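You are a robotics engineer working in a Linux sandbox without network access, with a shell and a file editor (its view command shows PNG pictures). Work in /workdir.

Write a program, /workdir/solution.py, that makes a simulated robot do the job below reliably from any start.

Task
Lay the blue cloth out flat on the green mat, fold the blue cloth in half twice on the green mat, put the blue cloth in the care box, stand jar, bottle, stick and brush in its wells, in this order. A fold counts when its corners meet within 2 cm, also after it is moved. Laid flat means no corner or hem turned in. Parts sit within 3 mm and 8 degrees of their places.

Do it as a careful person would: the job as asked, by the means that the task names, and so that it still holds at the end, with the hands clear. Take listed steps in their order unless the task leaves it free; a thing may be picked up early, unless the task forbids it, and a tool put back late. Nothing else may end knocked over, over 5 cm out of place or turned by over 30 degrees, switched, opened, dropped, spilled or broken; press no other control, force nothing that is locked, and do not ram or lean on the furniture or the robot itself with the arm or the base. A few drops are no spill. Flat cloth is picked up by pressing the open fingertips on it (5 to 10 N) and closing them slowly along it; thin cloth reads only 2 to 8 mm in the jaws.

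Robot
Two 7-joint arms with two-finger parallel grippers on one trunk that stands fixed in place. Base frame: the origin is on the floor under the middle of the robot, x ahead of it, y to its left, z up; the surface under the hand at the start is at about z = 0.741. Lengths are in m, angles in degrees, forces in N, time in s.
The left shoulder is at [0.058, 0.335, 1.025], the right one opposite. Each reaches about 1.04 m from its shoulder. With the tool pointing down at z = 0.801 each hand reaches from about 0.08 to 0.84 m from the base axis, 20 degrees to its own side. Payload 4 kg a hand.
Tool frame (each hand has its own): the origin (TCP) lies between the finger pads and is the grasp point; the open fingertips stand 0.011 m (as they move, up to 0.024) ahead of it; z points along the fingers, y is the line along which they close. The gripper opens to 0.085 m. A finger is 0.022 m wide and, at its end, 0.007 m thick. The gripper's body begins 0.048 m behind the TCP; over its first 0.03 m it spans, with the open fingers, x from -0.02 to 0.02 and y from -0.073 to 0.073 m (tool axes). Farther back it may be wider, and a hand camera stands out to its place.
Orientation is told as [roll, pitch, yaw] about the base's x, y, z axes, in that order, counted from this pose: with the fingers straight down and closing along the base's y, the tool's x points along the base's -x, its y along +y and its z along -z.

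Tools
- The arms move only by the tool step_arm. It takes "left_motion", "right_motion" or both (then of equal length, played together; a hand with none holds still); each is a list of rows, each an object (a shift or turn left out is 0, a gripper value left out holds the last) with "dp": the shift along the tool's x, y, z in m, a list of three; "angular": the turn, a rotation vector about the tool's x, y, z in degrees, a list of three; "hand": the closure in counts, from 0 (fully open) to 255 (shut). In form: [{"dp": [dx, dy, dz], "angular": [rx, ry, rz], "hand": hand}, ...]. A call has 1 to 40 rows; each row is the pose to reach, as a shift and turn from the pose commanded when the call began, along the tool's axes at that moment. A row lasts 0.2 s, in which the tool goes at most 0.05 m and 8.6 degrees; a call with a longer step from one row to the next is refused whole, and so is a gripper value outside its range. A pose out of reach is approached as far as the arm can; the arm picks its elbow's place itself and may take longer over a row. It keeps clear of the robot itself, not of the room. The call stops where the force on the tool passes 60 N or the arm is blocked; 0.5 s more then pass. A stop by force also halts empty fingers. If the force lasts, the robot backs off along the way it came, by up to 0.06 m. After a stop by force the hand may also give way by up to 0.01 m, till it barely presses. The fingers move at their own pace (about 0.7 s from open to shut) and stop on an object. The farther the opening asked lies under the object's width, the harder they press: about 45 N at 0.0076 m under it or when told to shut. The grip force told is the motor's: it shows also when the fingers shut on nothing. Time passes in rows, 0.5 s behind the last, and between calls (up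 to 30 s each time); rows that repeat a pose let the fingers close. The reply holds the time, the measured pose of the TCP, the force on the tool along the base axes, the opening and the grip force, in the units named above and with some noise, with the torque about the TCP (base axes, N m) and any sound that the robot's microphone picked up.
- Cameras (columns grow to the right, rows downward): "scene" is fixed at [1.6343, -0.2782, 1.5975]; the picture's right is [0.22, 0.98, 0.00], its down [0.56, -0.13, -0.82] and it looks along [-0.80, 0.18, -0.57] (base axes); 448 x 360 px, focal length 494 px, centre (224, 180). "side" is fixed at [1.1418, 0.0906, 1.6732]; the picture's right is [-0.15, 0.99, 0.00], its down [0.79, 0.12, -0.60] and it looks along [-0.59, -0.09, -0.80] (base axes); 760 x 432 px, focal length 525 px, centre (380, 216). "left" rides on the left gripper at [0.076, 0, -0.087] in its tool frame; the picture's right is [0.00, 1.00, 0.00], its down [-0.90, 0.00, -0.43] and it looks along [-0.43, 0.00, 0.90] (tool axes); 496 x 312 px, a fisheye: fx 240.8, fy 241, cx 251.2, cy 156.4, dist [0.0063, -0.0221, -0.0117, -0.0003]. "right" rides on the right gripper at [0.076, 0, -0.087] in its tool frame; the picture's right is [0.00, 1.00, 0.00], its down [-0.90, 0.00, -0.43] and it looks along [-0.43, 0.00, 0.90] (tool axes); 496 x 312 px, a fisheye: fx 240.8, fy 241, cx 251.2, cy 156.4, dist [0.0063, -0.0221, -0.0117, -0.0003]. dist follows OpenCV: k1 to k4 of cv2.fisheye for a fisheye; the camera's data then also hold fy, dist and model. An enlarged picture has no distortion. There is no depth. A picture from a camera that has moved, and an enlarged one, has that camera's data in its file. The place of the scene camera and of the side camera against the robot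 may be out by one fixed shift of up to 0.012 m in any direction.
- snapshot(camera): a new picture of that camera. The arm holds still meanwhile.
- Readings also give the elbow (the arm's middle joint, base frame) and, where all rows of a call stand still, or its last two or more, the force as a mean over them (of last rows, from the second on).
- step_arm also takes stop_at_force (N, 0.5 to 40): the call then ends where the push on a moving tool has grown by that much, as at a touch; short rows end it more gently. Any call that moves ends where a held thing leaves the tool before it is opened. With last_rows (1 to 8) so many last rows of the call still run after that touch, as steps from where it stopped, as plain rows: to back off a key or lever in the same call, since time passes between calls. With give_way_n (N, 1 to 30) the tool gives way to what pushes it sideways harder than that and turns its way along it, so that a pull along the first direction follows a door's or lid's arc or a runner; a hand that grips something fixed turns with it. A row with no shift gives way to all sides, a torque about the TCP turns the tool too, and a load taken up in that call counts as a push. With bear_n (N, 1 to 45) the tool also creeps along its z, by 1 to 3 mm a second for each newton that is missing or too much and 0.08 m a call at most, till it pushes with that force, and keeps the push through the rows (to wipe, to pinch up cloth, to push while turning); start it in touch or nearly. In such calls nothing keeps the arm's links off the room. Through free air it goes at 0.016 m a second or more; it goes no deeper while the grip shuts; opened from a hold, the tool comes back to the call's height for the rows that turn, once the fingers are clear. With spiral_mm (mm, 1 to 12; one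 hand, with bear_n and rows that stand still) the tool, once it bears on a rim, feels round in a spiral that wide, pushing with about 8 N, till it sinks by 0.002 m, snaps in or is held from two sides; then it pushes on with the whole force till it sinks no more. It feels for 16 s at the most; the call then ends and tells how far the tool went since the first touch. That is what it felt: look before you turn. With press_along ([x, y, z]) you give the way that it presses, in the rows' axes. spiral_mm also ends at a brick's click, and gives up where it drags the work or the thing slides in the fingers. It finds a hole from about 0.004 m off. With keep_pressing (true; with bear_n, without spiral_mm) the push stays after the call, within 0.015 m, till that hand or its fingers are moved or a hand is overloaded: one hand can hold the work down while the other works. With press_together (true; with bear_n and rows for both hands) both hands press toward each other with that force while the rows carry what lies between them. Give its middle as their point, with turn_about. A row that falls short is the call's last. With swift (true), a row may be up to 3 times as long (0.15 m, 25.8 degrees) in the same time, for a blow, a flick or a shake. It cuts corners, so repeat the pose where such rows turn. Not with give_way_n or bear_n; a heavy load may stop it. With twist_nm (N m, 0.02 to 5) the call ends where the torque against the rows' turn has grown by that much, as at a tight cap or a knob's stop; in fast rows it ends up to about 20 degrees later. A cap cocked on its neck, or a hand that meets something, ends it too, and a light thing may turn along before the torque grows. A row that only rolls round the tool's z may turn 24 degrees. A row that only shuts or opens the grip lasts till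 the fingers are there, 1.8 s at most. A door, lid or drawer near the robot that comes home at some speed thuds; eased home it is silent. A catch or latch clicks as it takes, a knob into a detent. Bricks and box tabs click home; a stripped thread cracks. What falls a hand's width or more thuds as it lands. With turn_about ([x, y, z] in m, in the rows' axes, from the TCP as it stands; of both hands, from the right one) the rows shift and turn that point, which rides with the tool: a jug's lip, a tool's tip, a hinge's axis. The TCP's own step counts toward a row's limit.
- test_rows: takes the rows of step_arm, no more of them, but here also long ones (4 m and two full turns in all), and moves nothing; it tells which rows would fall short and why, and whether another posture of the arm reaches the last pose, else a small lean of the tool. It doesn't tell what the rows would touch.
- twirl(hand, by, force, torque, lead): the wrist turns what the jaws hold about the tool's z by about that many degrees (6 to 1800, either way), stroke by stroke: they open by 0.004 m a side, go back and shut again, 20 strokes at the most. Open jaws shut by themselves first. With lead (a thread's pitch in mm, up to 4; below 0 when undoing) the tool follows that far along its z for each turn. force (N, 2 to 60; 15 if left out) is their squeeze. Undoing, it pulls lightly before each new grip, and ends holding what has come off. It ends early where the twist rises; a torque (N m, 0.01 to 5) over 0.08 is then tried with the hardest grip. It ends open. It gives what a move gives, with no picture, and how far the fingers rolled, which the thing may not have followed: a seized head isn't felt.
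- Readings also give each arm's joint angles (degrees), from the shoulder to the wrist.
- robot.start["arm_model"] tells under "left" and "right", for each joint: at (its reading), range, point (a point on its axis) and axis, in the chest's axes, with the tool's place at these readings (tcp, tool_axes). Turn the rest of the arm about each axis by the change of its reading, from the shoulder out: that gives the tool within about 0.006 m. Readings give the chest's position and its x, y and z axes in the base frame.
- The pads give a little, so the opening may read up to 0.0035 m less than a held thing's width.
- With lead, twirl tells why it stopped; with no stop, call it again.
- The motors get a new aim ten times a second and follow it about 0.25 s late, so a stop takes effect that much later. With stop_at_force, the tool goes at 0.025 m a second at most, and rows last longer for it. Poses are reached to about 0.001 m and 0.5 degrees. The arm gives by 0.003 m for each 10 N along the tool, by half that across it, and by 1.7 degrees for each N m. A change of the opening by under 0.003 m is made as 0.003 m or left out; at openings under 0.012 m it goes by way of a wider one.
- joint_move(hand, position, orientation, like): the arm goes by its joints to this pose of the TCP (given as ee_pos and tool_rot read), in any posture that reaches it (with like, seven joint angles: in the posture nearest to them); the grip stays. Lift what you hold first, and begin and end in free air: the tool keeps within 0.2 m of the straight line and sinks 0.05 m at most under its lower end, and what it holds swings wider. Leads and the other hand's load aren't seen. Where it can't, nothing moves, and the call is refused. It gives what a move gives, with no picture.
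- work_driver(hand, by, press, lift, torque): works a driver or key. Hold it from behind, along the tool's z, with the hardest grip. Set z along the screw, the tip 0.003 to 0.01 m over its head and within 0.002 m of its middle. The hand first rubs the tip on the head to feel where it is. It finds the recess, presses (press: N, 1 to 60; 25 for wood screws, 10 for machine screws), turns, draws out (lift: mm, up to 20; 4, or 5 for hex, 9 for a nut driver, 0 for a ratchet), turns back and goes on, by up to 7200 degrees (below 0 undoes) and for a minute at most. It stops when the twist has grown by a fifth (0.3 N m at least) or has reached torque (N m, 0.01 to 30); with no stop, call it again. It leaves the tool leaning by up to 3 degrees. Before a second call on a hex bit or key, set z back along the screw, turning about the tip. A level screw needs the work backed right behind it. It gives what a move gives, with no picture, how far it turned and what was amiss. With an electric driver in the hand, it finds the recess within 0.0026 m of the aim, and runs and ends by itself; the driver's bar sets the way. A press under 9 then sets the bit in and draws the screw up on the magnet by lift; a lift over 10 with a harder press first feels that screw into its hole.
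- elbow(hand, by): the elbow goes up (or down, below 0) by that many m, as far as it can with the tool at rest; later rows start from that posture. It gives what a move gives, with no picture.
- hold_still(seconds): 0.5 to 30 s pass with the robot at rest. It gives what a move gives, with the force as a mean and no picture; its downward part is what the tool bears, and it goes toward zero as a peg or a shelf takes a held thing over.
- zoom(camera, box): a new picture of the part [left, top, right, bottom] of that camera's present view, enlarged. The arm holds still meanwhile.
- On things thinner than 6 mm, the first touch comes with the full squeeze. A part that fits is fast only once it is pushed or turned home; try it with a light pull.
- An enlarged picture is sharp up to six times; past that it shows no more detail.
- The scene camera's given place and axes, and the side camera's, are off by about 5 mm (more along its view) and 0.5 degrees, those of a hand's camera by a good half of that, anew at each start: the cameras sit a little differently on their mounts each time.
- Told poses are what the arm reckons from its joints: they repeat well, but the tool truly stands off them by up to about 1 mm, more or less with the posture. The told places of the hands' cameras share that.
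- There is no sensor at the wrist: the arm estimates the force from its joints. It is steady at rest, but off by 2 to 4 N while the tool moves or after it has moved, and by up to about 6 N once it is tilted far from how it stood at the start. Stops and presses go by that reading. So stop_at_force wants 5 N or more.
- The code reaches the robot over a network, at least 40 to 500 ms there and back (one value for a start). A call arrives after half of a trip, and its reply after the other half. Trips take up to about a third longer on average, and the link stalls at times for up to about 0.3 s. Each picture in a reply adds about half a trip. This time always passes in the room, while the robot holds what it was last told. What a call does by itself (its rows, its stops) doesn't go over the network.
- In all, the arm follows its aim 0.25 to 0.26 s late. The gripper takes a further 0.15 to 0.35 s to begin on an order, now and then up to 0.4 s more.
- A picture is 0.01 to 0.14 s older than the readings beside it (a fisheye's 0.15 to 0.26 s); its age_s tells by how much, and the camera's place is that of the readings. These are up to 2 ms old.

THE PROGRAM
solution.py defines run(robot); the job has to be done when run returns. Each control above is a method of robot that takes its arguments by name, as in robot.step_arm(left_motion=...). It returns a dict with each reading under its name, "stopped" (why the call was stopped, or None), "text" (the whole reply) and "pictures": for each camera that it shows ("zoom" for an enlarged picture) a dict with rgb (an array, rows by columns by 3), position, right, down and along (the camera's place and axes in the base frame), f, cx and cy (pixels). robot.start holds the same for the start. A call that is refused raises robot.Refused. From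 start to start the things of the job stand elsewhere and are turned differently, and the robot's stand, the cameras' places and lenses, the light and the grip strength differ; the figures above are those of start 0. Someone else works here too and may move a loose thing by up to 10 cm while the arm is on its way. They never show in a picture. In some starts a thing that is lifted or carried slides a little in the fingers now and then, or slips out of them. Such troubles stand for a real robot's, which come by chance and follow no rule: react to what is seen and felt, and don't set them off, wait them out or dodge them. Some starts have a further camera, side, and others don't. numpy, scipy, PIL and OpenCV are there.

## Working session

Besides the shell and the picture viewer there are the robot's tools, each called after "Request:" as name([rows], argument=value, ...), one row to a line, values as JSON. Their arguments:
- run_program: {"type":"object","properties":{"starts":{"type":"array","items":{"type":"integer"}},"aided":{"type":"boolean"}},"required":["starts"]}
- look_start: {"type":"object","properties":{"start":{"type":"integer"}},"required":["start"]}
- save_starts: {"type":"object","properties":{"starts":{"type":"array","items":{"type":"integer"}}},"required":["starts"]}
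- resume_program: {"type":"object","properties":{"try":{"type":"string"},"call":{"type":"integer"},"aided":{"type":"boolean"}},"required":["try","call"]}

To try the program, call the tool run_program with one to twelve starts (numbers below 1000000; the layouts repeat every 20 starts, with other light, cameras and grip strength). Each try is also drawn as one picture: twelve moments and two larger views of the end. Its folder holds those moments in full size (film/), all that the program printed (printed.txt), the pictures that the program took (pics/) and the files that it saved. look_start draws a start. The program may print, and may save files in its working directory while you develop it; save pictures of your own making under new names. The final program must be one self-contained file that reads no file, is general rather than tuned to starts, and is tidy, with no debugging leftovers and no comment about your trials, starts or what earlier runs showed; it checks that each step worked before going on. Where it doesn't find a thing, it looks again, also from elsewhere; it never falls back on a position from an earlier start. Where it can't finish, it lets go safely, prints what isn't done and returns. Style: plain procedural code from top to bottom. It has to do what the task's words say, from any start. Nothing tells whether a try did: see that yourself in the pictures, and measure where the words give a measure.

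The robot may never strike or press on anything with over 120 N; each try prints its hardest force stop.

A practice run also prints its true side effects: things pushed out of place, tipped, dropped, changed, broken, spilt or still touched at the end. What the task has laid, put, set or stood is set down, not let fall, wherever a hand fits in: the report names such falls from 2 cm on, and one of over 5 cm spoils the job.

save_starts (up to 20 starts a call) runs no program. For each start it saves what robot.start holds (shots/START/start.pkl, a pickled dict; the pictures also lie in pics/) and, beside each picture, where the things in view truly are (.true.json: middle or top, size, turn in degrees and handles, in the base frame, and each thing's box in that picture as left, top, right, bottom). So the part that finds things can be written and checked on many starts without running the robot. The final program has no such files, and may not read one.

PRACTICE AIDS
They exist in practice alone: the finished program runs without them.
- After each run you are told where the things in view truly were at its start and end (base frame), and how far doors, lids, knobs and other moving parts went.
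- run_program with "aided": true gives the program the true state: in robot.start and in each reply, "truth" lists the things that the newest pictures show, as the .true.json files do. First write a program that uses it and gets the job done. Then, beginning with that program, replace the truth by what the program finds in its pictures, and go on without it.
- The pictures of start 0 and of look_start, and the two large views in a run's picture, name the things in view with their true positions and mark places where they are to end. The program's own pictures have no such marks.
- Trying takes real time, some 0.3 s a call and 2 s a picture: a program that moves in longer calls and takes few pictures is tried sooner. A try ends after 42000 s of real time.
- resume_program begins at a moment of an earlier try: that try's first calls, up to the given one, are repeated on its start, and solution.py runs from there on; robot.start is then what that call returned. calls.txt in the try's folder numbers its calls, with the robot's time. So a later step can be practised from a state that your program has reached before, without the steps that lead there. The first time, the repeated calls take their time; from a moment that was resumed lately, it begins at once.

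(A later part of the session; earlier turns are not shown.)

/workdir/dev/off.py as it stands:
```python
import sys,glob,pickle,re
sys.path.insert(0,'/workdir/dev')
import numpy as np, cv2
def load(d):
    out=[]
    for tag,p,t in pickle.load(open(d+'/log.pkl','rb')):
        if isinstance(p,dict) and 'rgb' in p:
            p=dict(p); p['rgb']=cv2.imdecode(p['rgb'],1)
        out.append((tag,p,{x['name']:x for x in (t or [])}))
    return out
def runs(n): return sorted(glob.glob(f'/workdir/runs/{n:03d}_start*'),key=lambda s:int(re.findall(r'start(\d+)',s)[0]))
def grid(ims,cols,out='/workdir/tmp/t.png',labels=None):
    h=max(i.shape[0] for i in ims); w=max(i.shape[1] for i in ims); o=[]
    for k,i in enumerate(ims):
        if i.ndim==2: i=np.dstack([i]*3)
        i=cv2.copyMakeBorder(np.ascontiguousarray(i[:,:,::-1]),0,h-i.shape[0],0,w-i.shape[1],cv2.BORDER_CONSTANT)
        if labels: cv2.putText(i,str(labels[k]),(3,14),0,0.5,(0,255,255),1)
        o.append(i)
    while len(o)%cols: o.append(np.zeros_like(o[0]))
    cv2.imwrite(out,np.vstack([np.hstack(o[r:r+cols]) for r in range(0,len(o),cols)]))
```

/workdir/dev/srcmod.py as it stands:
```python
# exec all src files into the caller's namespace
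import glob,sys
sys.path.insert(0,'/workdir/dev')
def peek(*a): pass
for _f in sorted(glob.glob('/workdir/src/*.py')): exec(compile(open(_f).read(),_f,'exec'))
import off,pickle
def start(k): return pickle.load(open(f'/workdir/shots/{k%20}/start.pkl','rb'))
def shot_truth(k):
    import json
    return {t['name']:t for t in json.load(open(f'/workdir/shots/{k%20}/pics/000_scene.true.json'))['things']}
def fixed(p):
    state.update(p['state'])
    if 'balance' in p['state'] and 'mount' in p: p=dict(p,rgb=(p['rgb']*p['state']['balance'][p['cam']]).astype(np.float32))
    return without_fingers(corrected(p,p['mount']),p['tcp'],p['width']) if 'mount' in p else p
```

Request:
run_program(starts=[120,121,122,123,124,127,130,131,132,134,135,138], aided=true)

```text
start 120: the program ran to its end; ended at 569 s after 328 calls; force stops 0; side effects: none; picture: runs/048_start120/film.png
truly, at the start (base frame, m): blue cloth middle [0.78, 0.292, 0.759], its own corners [[0.661, 0.288, 0.741], [0.763, 0.268, 0.741], [0.91, 0.366, 0.741], [0.758, 0.218, 0.741]], 27% lying open; green mat top [0.61, 0.0, 0.741], turned -90.0 degrees; care box top [0.615, -0.345, 0.746], turned -90.0 degrees; polish jar middle [0.505, 0.228, 0.764], turned 25.0 degrees; dip bottle middle [0.521, 0.35, 0.777], turned 100.0 degrees; rouge stick middle [0.405, 0.465, 0.769], turned -119.0 degrees; dusting brush middle [0.518, 0.285, 0.777], turned -69.0 degrees
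truly, at the end (base frame, m): blue cloth middle [0.621, -0.344, 0.749], its own corners [[0.704, -0.279, 0.753], [0.695, -0.277, 0.753], [0.7, -0.282, 0.747], [0.7, -0.278, 0.747]], 26% lying open; green mat top [0.61, 0.0, 0.741], turned -90.0 degrees; care box top [0.615, -0.345, 0.746], turned -90.0 degrees; polish jar middle [0.475, -0.274, 0.773], turned 27.0 degrees; dip bottle middle [0.476, -0.333, 0.787], turned 102.0 degrees; rouge stick middle [0.475, -0.382, 0.779], turned -117.0 degrees; dusting brush middle [0.476, -0.426, 0.787], turned -69.0 degrees; walnut care box middle [0.58, -0.345, 0.755], turned -90.0 degrees
  ! 164.9 spread_fingers/lift stopped in row 4 (left hand): the held thing left the tool; the comman 
done ['jar', 'bottle', 'stick', 'brush'] wall (0.127, 555.4)

start 121: the program ran to its end; ended at 491 s after 300 calls; force stops 0; side effects: none; picture: runs/048_start121/film.png
truly, at the start (base frame, m): blue cloth middle [0.753, 0.34, 0.758], its own corners [[0.637, 0.357, 0.741], [0.737, 0.342, 0.741], [0.877, 0.406, 0.741], [0.726, 0.272, 0.741]], 26% lying open; green mat top [0.61, 0.05, 0.741], turned -90.0 degrees; care box top [0.615, -0.295, 0.746], turned -90.0 degrees; polish jar middle [0.519, 0.359, 0.763], turned 53.0 degrees; dip bottle middle [0.66, 0.492, 0.777], turned -113.0 degrees; rouge stick middle [0.456, 0.497, 0.769], turned 116.0 degrees; dusting brush middle [0.512, 0.42, 0.777], turned 12.0 degrees; walnut care box middle [0.58, -0.295, 0.755], turned -90.0 degrees
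truly, at the end (base frame, m): blue cloth middle [0.621, -0.291, 0.749], its own corners [[0.704, -0.22, 0.751], [0.696, -0.226, 0.751], [0.7, -0.228, 0.747], [0.698, -0.221, 0.748]], 26% lying open; green mat top [0.61, 0.05, 0.741], turned -90.0 degrees; care box top [0.616, -0.295, 0.746], turned -90.0 degrees; polish jar middle [0.477, -0.223, 0.773], turned 53.0 degrees; dip bottle middle [0.477, -0.281, 0.787], turned -114.0 degrees; rouge stick middle [0.477, -0.332, 0.779], turned -43.0 degrees; dusting brush middle [0.477, -0.376, 0.787], turned 11.0 degrees; walnut care box middle [0.58, -0.295, 0.755], turned -90.0 degrees
  ! 127.3 spread_fingers/lift stopped in row 3 (right hand): the held thing left the tool; the comma 
  ! 348.7 set_down/bring stopped in row 8 (left hand): the held thing left the tool; the comman 
done ['jar', 'bottle', 'stick', 'brush'] wall (0.106, 205.0)

start 122: the program ran to its end; ended at 531 s after 296 calls; force stops 0; side effects: none; picture: runs/048_start122/film.png
truly, at the start (base frame, m): blue cloth middle [0.689, 0.198, 0.759], its own corners [[0.575, 0.231, 0.741], [0.663, 0.201, 0.74], [0.843, 0.229, 0.741], [0.653, 0.122, 0.741]], 28% lying open; green mat top [0.56, -0.1, 0.741], turned -90.0 degrees; care box top [0.565, -0.445, 0.746], turned -90.0 degrees; polish jar middle [0.515, 0.188, 0.763], turned 91.0 degrees; dip bottle middle [0.401, 0.339, 0.777], turned 24.0 degrees; rouge stick middle [0.5, 0.245, 0.769], turned 130.0 degrees; dusting brush middle [0.446, 0.227, 0.777], turned -143.0 degrees; walnut care box middle [0.53, -0.445, 0.755], turned -90.0 degrees
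truly, at the end (base frame, m): blue cloth middle [0.567, -0.443, 0.749], its own corners [[0.643, -0.367, 0.748], [0.634, -0.37, 0.75], [0.643, -0.371, 0.747], [0.639, -0.369, 0.747]], 26% lying open; green mat top [0.56, -0.1, 0.741], turned -90.0 degrees; care box top [0.566, -0.448, 0.746], turned -90.0 degrees; polish jar middle [0.426, -0.377, 0.773], turned 91.0 degrees; dip bottle middle [0.428, -0.436, 0.787], turned 26.0 degrees; rouge stick middle [0.427, -0.486, 0.779], turned 130.0 degrees; dusting brush middle [0.428, -0.531, 0.787], turned -143.0 degrees; walnut care box middle [0.531, -0.448, 0.755], turned -90.0 degrees
  ! 194.3 spread_fingers/lift stopped in row 3 (right hand): the held thing left the tool; the comma 
done ['jar', 'bottle', 'stick', 'brush'] wall (0.188, 485.6)

start 123: the program ran to its end; ended at 458 s after 258 calls; force stops 0; side effects: none; picture: runs/048_start123/film.png
truly, at the start (base frame, m): blue cloth middle [0.662, 0.196, 0.76], its own corners [[0.535, 0.237, 0.743], [0.641, 0.211, 0.741], [0.783, 0.225, 0.741], [0.626, 0.105, 0.742]], 28% lying open; green mat top [0.56, -0.05, 0.741], turned -90.0 degrees; care box top [0.565, -0.395, 0.746], turned -90.0 degrees; polish jar middle [0.419, 0.383, 0.763], turned 174.0 degrees; dip bottle middle [0.533, 0.378, 0.777], turned 17.0 degrees; rouge stick middle [0.445, 0.229, 0.769], turned 25.0 degrees; dusting brush middle [0.377, 0.237, 0.777], turned -53.0 degrees; walnut care box middle [0.53, -0.395, 0.755], turned -90.0 degrees
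truly, at the end (base frame, m): blue cloth middle [0.565, -0.392, 0.749], its own corners [[0.641, -0.316, 0.752], [0.631, -0.322, 0.758], [0.642, -0.323, 0.747], [0.638, -0.32, 0.747]], 25% lying open; green mat top [0.56, -0.05, 0.741], turned -90.0 degrees; care box top [0.565, -0.395, 0.746], turned -90.0 degrees; polish jar middle [0.426, -0.324, 0.773], turned 173.0 degrees; dip bottle middle [0.426, -0.383, 0.787], turned 17.0 degrees; rouge stick middle [0.426, -0.432, 0.779], turned 26.0 degrees; dusting brush middle [0.426, -0.478, 0.787], turned -54.0 degrees; walnut care box middle [0.53, -0.395, 0.755], turned -90.0 degrees
done ['jar', 'bottle', 'stick', 'brush'] wall (0.17, 450.8)

start 124: the program ran to its end; ended at 711 s after 369 calls; force stops 0; side effects: none; picture: runs/048_start124/film.png
truly, at the start (base frame, m): blue cloth middle [0.75, 0.194, 0.758], its own corners [[0.632, 0.23, 0.741], [0.715, 0.162, 0.741], [0.896, 0.226, 0.741], [0.72, 0.146, 0.741]], 27% lying open; green mat top [0.61, -0.1, 0.741], turned -90.0 degrees; care box top [0.615, -0.445, 0.746], turned -90.0 degrees; polish jar middle [0.516, 0.341, 0.763], turned 37.0 degrees; dip bottle middle [0.445, 0.187, 0.777], turned -8.0 degrees; rouge stick middle [0.426, 0.27, 0.769], turned -152.0 degrees; dusting brush middle [0.559, 0.205, 0.777], turned 16.0 degrees; walnut care box middle [0.58, -0.445, 0.755], turned -90.0 degrees
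truly, at the end (base frame, m): blue cloth middle [0.615, -0.441, 0.749], its own corners [[0.694, -0.366, 0.748], [0.68, -0.369, 0.754], [0.69, -0.374, 0.747], [0.69, -0.369, 0.747]], 27% lying open; green mat top [0.61, -0.1, 0.741], turned -90.0 degrees; care box top [0.615, -0.445, 0.746], turned -90.0 degrees; polish jar middle [0.476, -0.375, 0.773], turned 45.0 degrees; dip bottle middle [0.476, -0.434, 0.787], turned -9.0 degrees; rouge stick middle [0.476, -0.483, 0.779], turned -104.0 degrees; dusting brush middle [0.476, -0.528, 0.787], turned 11.0 degrees; walnut care box middle [0.58, -0.445, 0.755], turned -90.0 degrees
  ! 329.9 put_in_well/bring stopped in row 12 (right hand): the held thing left the tool; the comm 
  ! 410.6 put_in_well/bring stopped in row 4 (right hand): the held thing left the tool; the comma 
  ! 454.8 put_in_well/bring stopped in row 5 (right hand): the held thing left the tool; the comma 
  ! 564.6 set_down/bring stopped in row 8 (left hand): the held thing left the tool; the comman 
done ['jar', 'bottle', 'stick', 'brush'] wall (0.169, 610.1)

start 127: the program ran to its end; ended at 700 s after 329 calls; force stops 0; side effects: none; picture: runs/048_start127/film.png
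truly, at the start (base frame, m): blue cloth middle [0.707, 0.236, 0.76], its own corners [[0.594, 0.257, 0.741], [0.676, 0.227, 0.74], [0.841, 0.278, 0.741], [0.679, 0.177, 0.741]], 24% lying open; green mat top [0.61, -0.05, 0.741], turned -90.0 degrees; care box top [0.615, -0.395, 0.746], turned -90.0 degrees; polish jar middle [0.455, 0.283, 0.763], turned -108.0 degrees; dip bottle middle [0.606, 0.359, 0.777], turned -47.0 degrees; rouge stick middle [0.669, 0.375, 0.769], turned -21.0 degrees; dusting brush middle [0.575, 0.298, 0.777], turned 87.0 degrees; walnut care box middle [0.58, -0.395, 0.755], turned -90.0 degrees
truly, at the end (base frame, m): blue cloth middle [0.572, -0.036, 0.745], its own corners [[0.442, -0.19, 0.745], [0.68, -0.177, 0.743], [0.666, 0.124, 0.742], [0.433, 0.109, 0.742]], 74% lying open; green mat top [0.61, -0.05, 0.741], turned -90.0 degrees; care box top [0.615, -0.395, 0.746], turned -90.0 degrees; polish jar middle [0.455, 0.283, 0.763], turned -108.0 degrees; dip bottle middle [0.606, 0.359, 0.777], turned -47.0 degrees; rouge stick middle [0.669, 0.375, 0.769], turned -21.0 degrees; dusting brush middle [0.575, 0.298, 0.777], turned 87.0 degrees; walnut care box middle [0.58, -0.395, 0.755], turned -90.0 degrees
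  ! 416.1 lay/carry stopped in row 8 (right hand): the held thing left the tool; the comma 
  ! 568.6 spread_fingers/lift stopped in row 4 (left hand): the held thing left the tool; the comman 
  ! 617.6 spread_fingers/lift stopped in row 4 (left hand): the held thing left the tool; the comman 
  ! 637.3 spread_fingers/lift stopped in row 3 (left hand): the held thing left the tool; the comman 
  ! 653.9 spread_fingers/lift stopped in row 4 (left hand): the held thing left the tool; the comman 
Stopped: the cloth could not be laid flat. Not in the box: blue cloth, jar, bottle, stick, brush.
done [] wall (0.183, 31.1)

start 130: the program ran to its end; ended at 507 s after 295 calls; force stops 0; side effects: none; picture: runs/048_start130/film.png
truly, at the start (base frame, m): blue cloth middle [0.833, 0.165, 0.76], its own corners [[0.727, 0.224, 0.741], [0.81, 0.17, 0.741], [0.972, 0.124, 0.741], [0.776, 0.123, 0.741]], 28% lying open; green mat top [0.71, -0.1, 0.741], turned -90.0 degrees; care box top [0.715, -0.445, 0.746], turned -90.0 degrees; polish jar middle [0.667, 0.325, 0.763], turned 136.0 degrees; dip bottle middle [0.539, 0.364, 0.777], turned -157.0 degrees; rouge stick middle [0.6, 0.279, 0.769], turned -126.0 degrees; dusting brush middle [0.598, 0.155, 0.777], turned 33.0 degrees; walnut care box middle [0.68, -0.445, 0.755], turned -90.0 degrees
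truly, at the end (base frame, m): blue cloth middle [0.713, -0.446, 0.749], its own corners [[0.791, -0.367, 0.748], [0.777, -0.371, 0.749], [0.783, -0.374, 0.747], [0.781, -0.368, 0.747]], 25% lying open; green mat top [0.71, -0.1, 0.741], turned -90.0 degrees; care box top [0.715, -0.445, 0.746], turned -90.0 degrees; polish jar middle [0.577, -0.374, 0.773], turned 136.0 degrees; dip bottle middle [0.577, -0.433, 0.787], turned -153.0 degrees; rouge stick middle [0.576, -0.482, 0.779], turned -120.0 degrees; dusting brush middle [0.576, -0.527, 0.787], turned 32.0 degrees; walnut care box middle [0.68, -0.445, 0.755], turned -90.0 degrees
  ! 175.3 spread_fingers/lift stopped in row 4 (left hand): the held thing left the tool; the comman 
done ['jar', 'bottle', 'stick', 'brush'] wall (0.161, 498.6)

start 131: the program ran to its end; ended at 548 s after 314 calls; force stops 0; side effects: none; picture: runs/048_start131/film.png
truly, at the start (base frame, m): blue cloth middle [0.699, 0.183, 0.76], its own corners [[0.586, 0.22, 0.741], [0.677, 0.184, 0.741], [0.845, 0.2, 0.741], [0.656, 0.139, 0.743]], 25% lying open; green mat top [0.56, -0.05, 0.741], turned -90.0 degrees; care box top [0.565, -0.395, 0.746], turned -90.0 degrees; polish jar middle [0.408, 0.33, 0.763], turned 129.0 degrees; dip bottle middle [0.427, 0.212, 0.777], turned 164.0 degrees; rouge stick middle [0.569, 0.233, 0.769], turned -92.0 degrees; dusting brush middle [0.404, 0.267, 0.777], turned 176.0 degrees
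truly, at the end (base frame, m): blue cloth middle [0.566, -0.39, 0.749], its own corners [[0.638, -0.315, 0.748], [0.63, -0.316, 0.751], [0.643, -0.321, 0.748], [0.641, -0.316, 0.748]], 27% lying open; green mat top [0.56, -0.05, 0.741], turned -90.0 degrees; care box top [0.565, -0.395, 0.746], turned -90.0 degrees; polish jar middle [0.426, -0.324, 0.773], turned 131.0 degrees; dip bottle middle [0.426, -0.381, 0.787], turned 164.0 degrees; rouge stick middle [0.426, -0.433, 0.779], turned -92.0 degrees; dusting brush middle [0.426, -0.478, 0.787], turned 176.0 degrees; walnut care box middle [0.53, -0.395, 0.755], turned -90.0 degrees
  ! 108.2 spread_fingers/lift stopped in row 3 (right hand): the held thing left the tool; the comma 
  ! 123.5 spread_fingers/lift stopped in row 4 (left hand): the held thing left the tool; the comman 
  ! 217.0 spread_fingers/lift stopped in row 3 (left hand): the held thing left the tool; the comman 
done ['jar', 'bottle', 'stick', 'brush'] wall (0.153, 486.2)

start 132: the program ran to its end; ended at 521 s after 278 calls; force stops 0; side effects: none; picture: runs/048_start132/film.png
truly, at the start (base frame, m): blue cloth middle [0.713, 0.323, 0.759], its own corners [[0.598, 0.373, 0.741], [0.691, 0.337, 0.74], [0.861, 0.322, 0.741], [0.672, 0.295, 0.741]], 27% lying open; green mat top [0.61, 0.0, 0.741], turned -90.0 degrees; care box top [0.615, -0.345, 0.746], turned -90.0 degrees; polish jar middle [0.488, 0.265, 0.763], turned -58.0 degrees; dip bottle middle [0.478, 0.441, 0.777], turned 162.0 degrees; rouge stick middle [0.429, 0.347, 0.769], turned -129.0 degrees; dusting brush middle [0.505, 0.332, 0.777], turned -176.0 degrees; walnut care box middle [0.58, -0.345, 0.755], turned -90.0 degrees
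truly, at the end (base frame, m): blue cloth middle [0.615, -0.341, 0.749], its own corners [[0.695, -0.266, 0.747], [0.684, -0.267, 0.754], [0.688, -0.27, 0.747], [0.689, -0.267, 0.748]], 27% lying open; green mat top [0.61, 0.0, 0.741], turned -90.0 degrees; care box top [0.615, -0.345, 0.746], turned -90.0 degrees; polish jar middle [0.475, -0.274, 0.773], turned -59.0 degrees; dip bottle middle [0.475, -0.333, 0.787], turned 162.0 degrees; rouge stick middle [0.476, -0.382, 0.779], turned -130.0 degrees; dusting brush middle [0.475, -0.428, 0.787], turned -176.0 degrees; walnut care box middle [0.58, -0.345, 0.755], turned -90.0 degrees
  ! 171.3 spread_fingers/lift stopped in row 4 (left hand): the held thing left the tool; the comman 
done ['jar', 'bottle', 'stick', 'brush'] wall (0.123, 504.9)

start 134: the program ran to its end; ended at 423 s after 268 calls; force stops 0; side effects: none; picture: runs/048_start134/film.png
truly, at the start (base frame, m): blue cloth middle [0.784, 0.129, 0.759], its own corners [[0.684, 0.187, 0.741], [0.757, 0.134, 0.741], [0.944, 0.111, 0.741], [0.74, 0.118, 0.755]], 24% lying open; green mat top [0.66, -0.1, 0.741], turned -90.0 degrees; care box top [0.665, -0.445, 0.746], turned -90.0 degrees; polish jar middle [0.49, 0.242, 0.763], turned -56.0 degrees; dip bottle middle [0.589, 0.166, 0.777], turned 71.0 degrees; rouge stick middle [0.728, 0.282, 0.769], turned 176.0 degrees; dusting brush middle [0.498, 0.157, 0.777], turned 17.0 degrees
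truly, at the end (base frame, m): blue cloth middle [0.664, -0.442, 0.749], its own corners [[0.743, -0.366, 0.747], [0.733, -0.371, 0.75], [0.74, -0.372, 0.747], [0.738, -0.368, 0.747]], 27% lying open; green mat top [0.66, -0.1, 0.741], turned -90.0 degrees; care box top [0.664, -0.445, 0.746], turned -90.0 degrees; polish jar middle [0.525, -0.374, 0.773], turned -56.0 degrees; dip bottle middle [0.523, -0.433, 0.787], turned 71.0 degrees; rouge stick middle [0.525, -0.481, 0.779], turned 176.0 degrees; dusting brush middle [0.524, -0.528, 0.787], turned 17.0 degrees; walnut care box middle [0.628, -0.445, 0.755], turned -90.0 degrees
  ! 128.6 spread_fingers/lift stopped in row 3 (right hand): the held thing left the tool; the comma 
done ['jar', 'bottle', 'stick', 'brush'] wall (0.193, 229.1)

start 135: the program ran to its end; ended at 685 s after 339 calls; force stops 0; side effects: none; picture: runs/048_start135/film.png
truly, at the start (base frame, m): blue cloth middle [0.669, 0.289, 0.757], its own corners [[0.546, 0.298, 0.741], [0.644, 0.286, 0.741], [0.816, 0.35, 0.741], [0.64, 0.222, 0.741]], 27% lying open; green mat top [0.51, 0.0, 0.741], turned -90.0 degrees; care box top [0.515, -0.345, 0.746], turned -90.0 degrees; polish jar middle [0.366, 0.422, 0.763], turned 30.0 degrees; dip bottle middle [0.473, 0.307, 0.777], turned -124.0 degrees; rouge stick middle [0.308, 0.346, 0.769], turned -153.0 degrees; dusting brush middle [0.321, 0.244, 0.777], turned -41.0 degrees; walnut care box middle [0.48, -0.345, 0.755], turned -90.0 degrees
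truly, at the end (base frame, m): blue cloth middle [0.507, -0.011, 0.745], its own corners [[0.42, 0.145, 0.744], [0.647, 0.135, 0.742], [0.625, -0.176, 0.742], [0.407, -0.121, 0.75]], 69% lying open; green mat top [0.51, 0.0, 0.741], turned -90.0 degrees; care box top [0.515, -0.345, 0.746], turned -90.0 degrees; polish jar middle [0.366, 0.422, 0.763], turned 30.0 degrees; dip bottle middle [0.473, 0.307, 0.777], turned -124.0 degrees; rouge stick middle [0.308, 0.346, 0.769], turned -153.0 degrees; dusting brush middle [0.321, 0.244, 0.777], turned -41.0 degrees; walnut care box middle [0.48, -0.345, 0.755], turned -90.0 degrees
  ! 309.1 haul/land None ['row 5 (row 5: joint 5, 7 at its end (1 is at the shoulder); short by 0.001 m and 4.0 degrees)']
  ! 315.4 spread_cloth/look_at_cloth None ['row 3 (row 3: joint 5, 7 at its end (1 is at the shoulder); short by 0.041 m and 6.0 degrees)']
Stopped: the cloth could not be laid flat. Not in the box: blue cloth, jar, bottle, stick, brush.
done [] wall (0.131, 211.5)

start 138: the program ran to its end; ended at 714 s after 375 calls; force stops 0; side effects: none; picture: runs/048_start138/film.png
truly, at the start (base frame, m): blue cloth middle [0.674, 0.253, 0.756], its own corners [[0.553, 0.274, 0.741], [0.65, 0.244, 0.741], [0.796, 0.306, 0.741], [0.668, 0.153, 0.741]], 27% lying open; green mat top [0.56, -0.1, 0.741], turned -90.0 degrees; care box top [0.565, -0.445, 0.746], turned -90.0 degrees; polish jar middle [0.523, 0.321, 0.763], turned 146.0 degrees; dip bottle middle [0.53, 0.16, 0.777], turned 143.0 degrees; rouge stick middle [0.449, 0.273, 0.769], turned 174.0 degrees; dusting brush middle [0.38, 0.194, 0.777], turned -115.0 degrees; walnut care box middle [0.53, -0.445, 0.755], turned -90.0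 degrees
truly, at the end (base frame, m): blue cloth middle [0.567, -0.442, 0.749], its own corners [[0.648, -0.367, 0.747], [0.633, -0.369, 0.752], [0.639, -0.37, 0.747], [0.638, -0.369, 0.747]], 27% lying open; green mat top [0.56, -0.1, 0.741], turned -90.0 degrees; care box top [0.566, -0.446, 0.746], turned -90.0 degrees; polish jar middle [0.427, -0.375, 0.773], turned 153.0 degrees; dip bottle middle [0.427, -0.434, 0.787], turned 138.0 degrees; rouge stick middle [0.428, -0.483, 0.779], turned 174.0 degrees; dusting brush middle [0.428, -0.528, 0.787], turned -116.0 degrees; walnut care box middle [0.53, -0.446, 0.755], turned -90.0 degrees
  ! 194.8 spread_fingers/lift stopped in row 3 (left hand): the held thing left the tool; the comman 
  ! 559.9 put_in_well/bring stopped in row 8 (right hand): the held thing left the tool; the comma 
done ['jar', 'bottle', 'stick', 'brush'] wall (0.172, 707.4)
```

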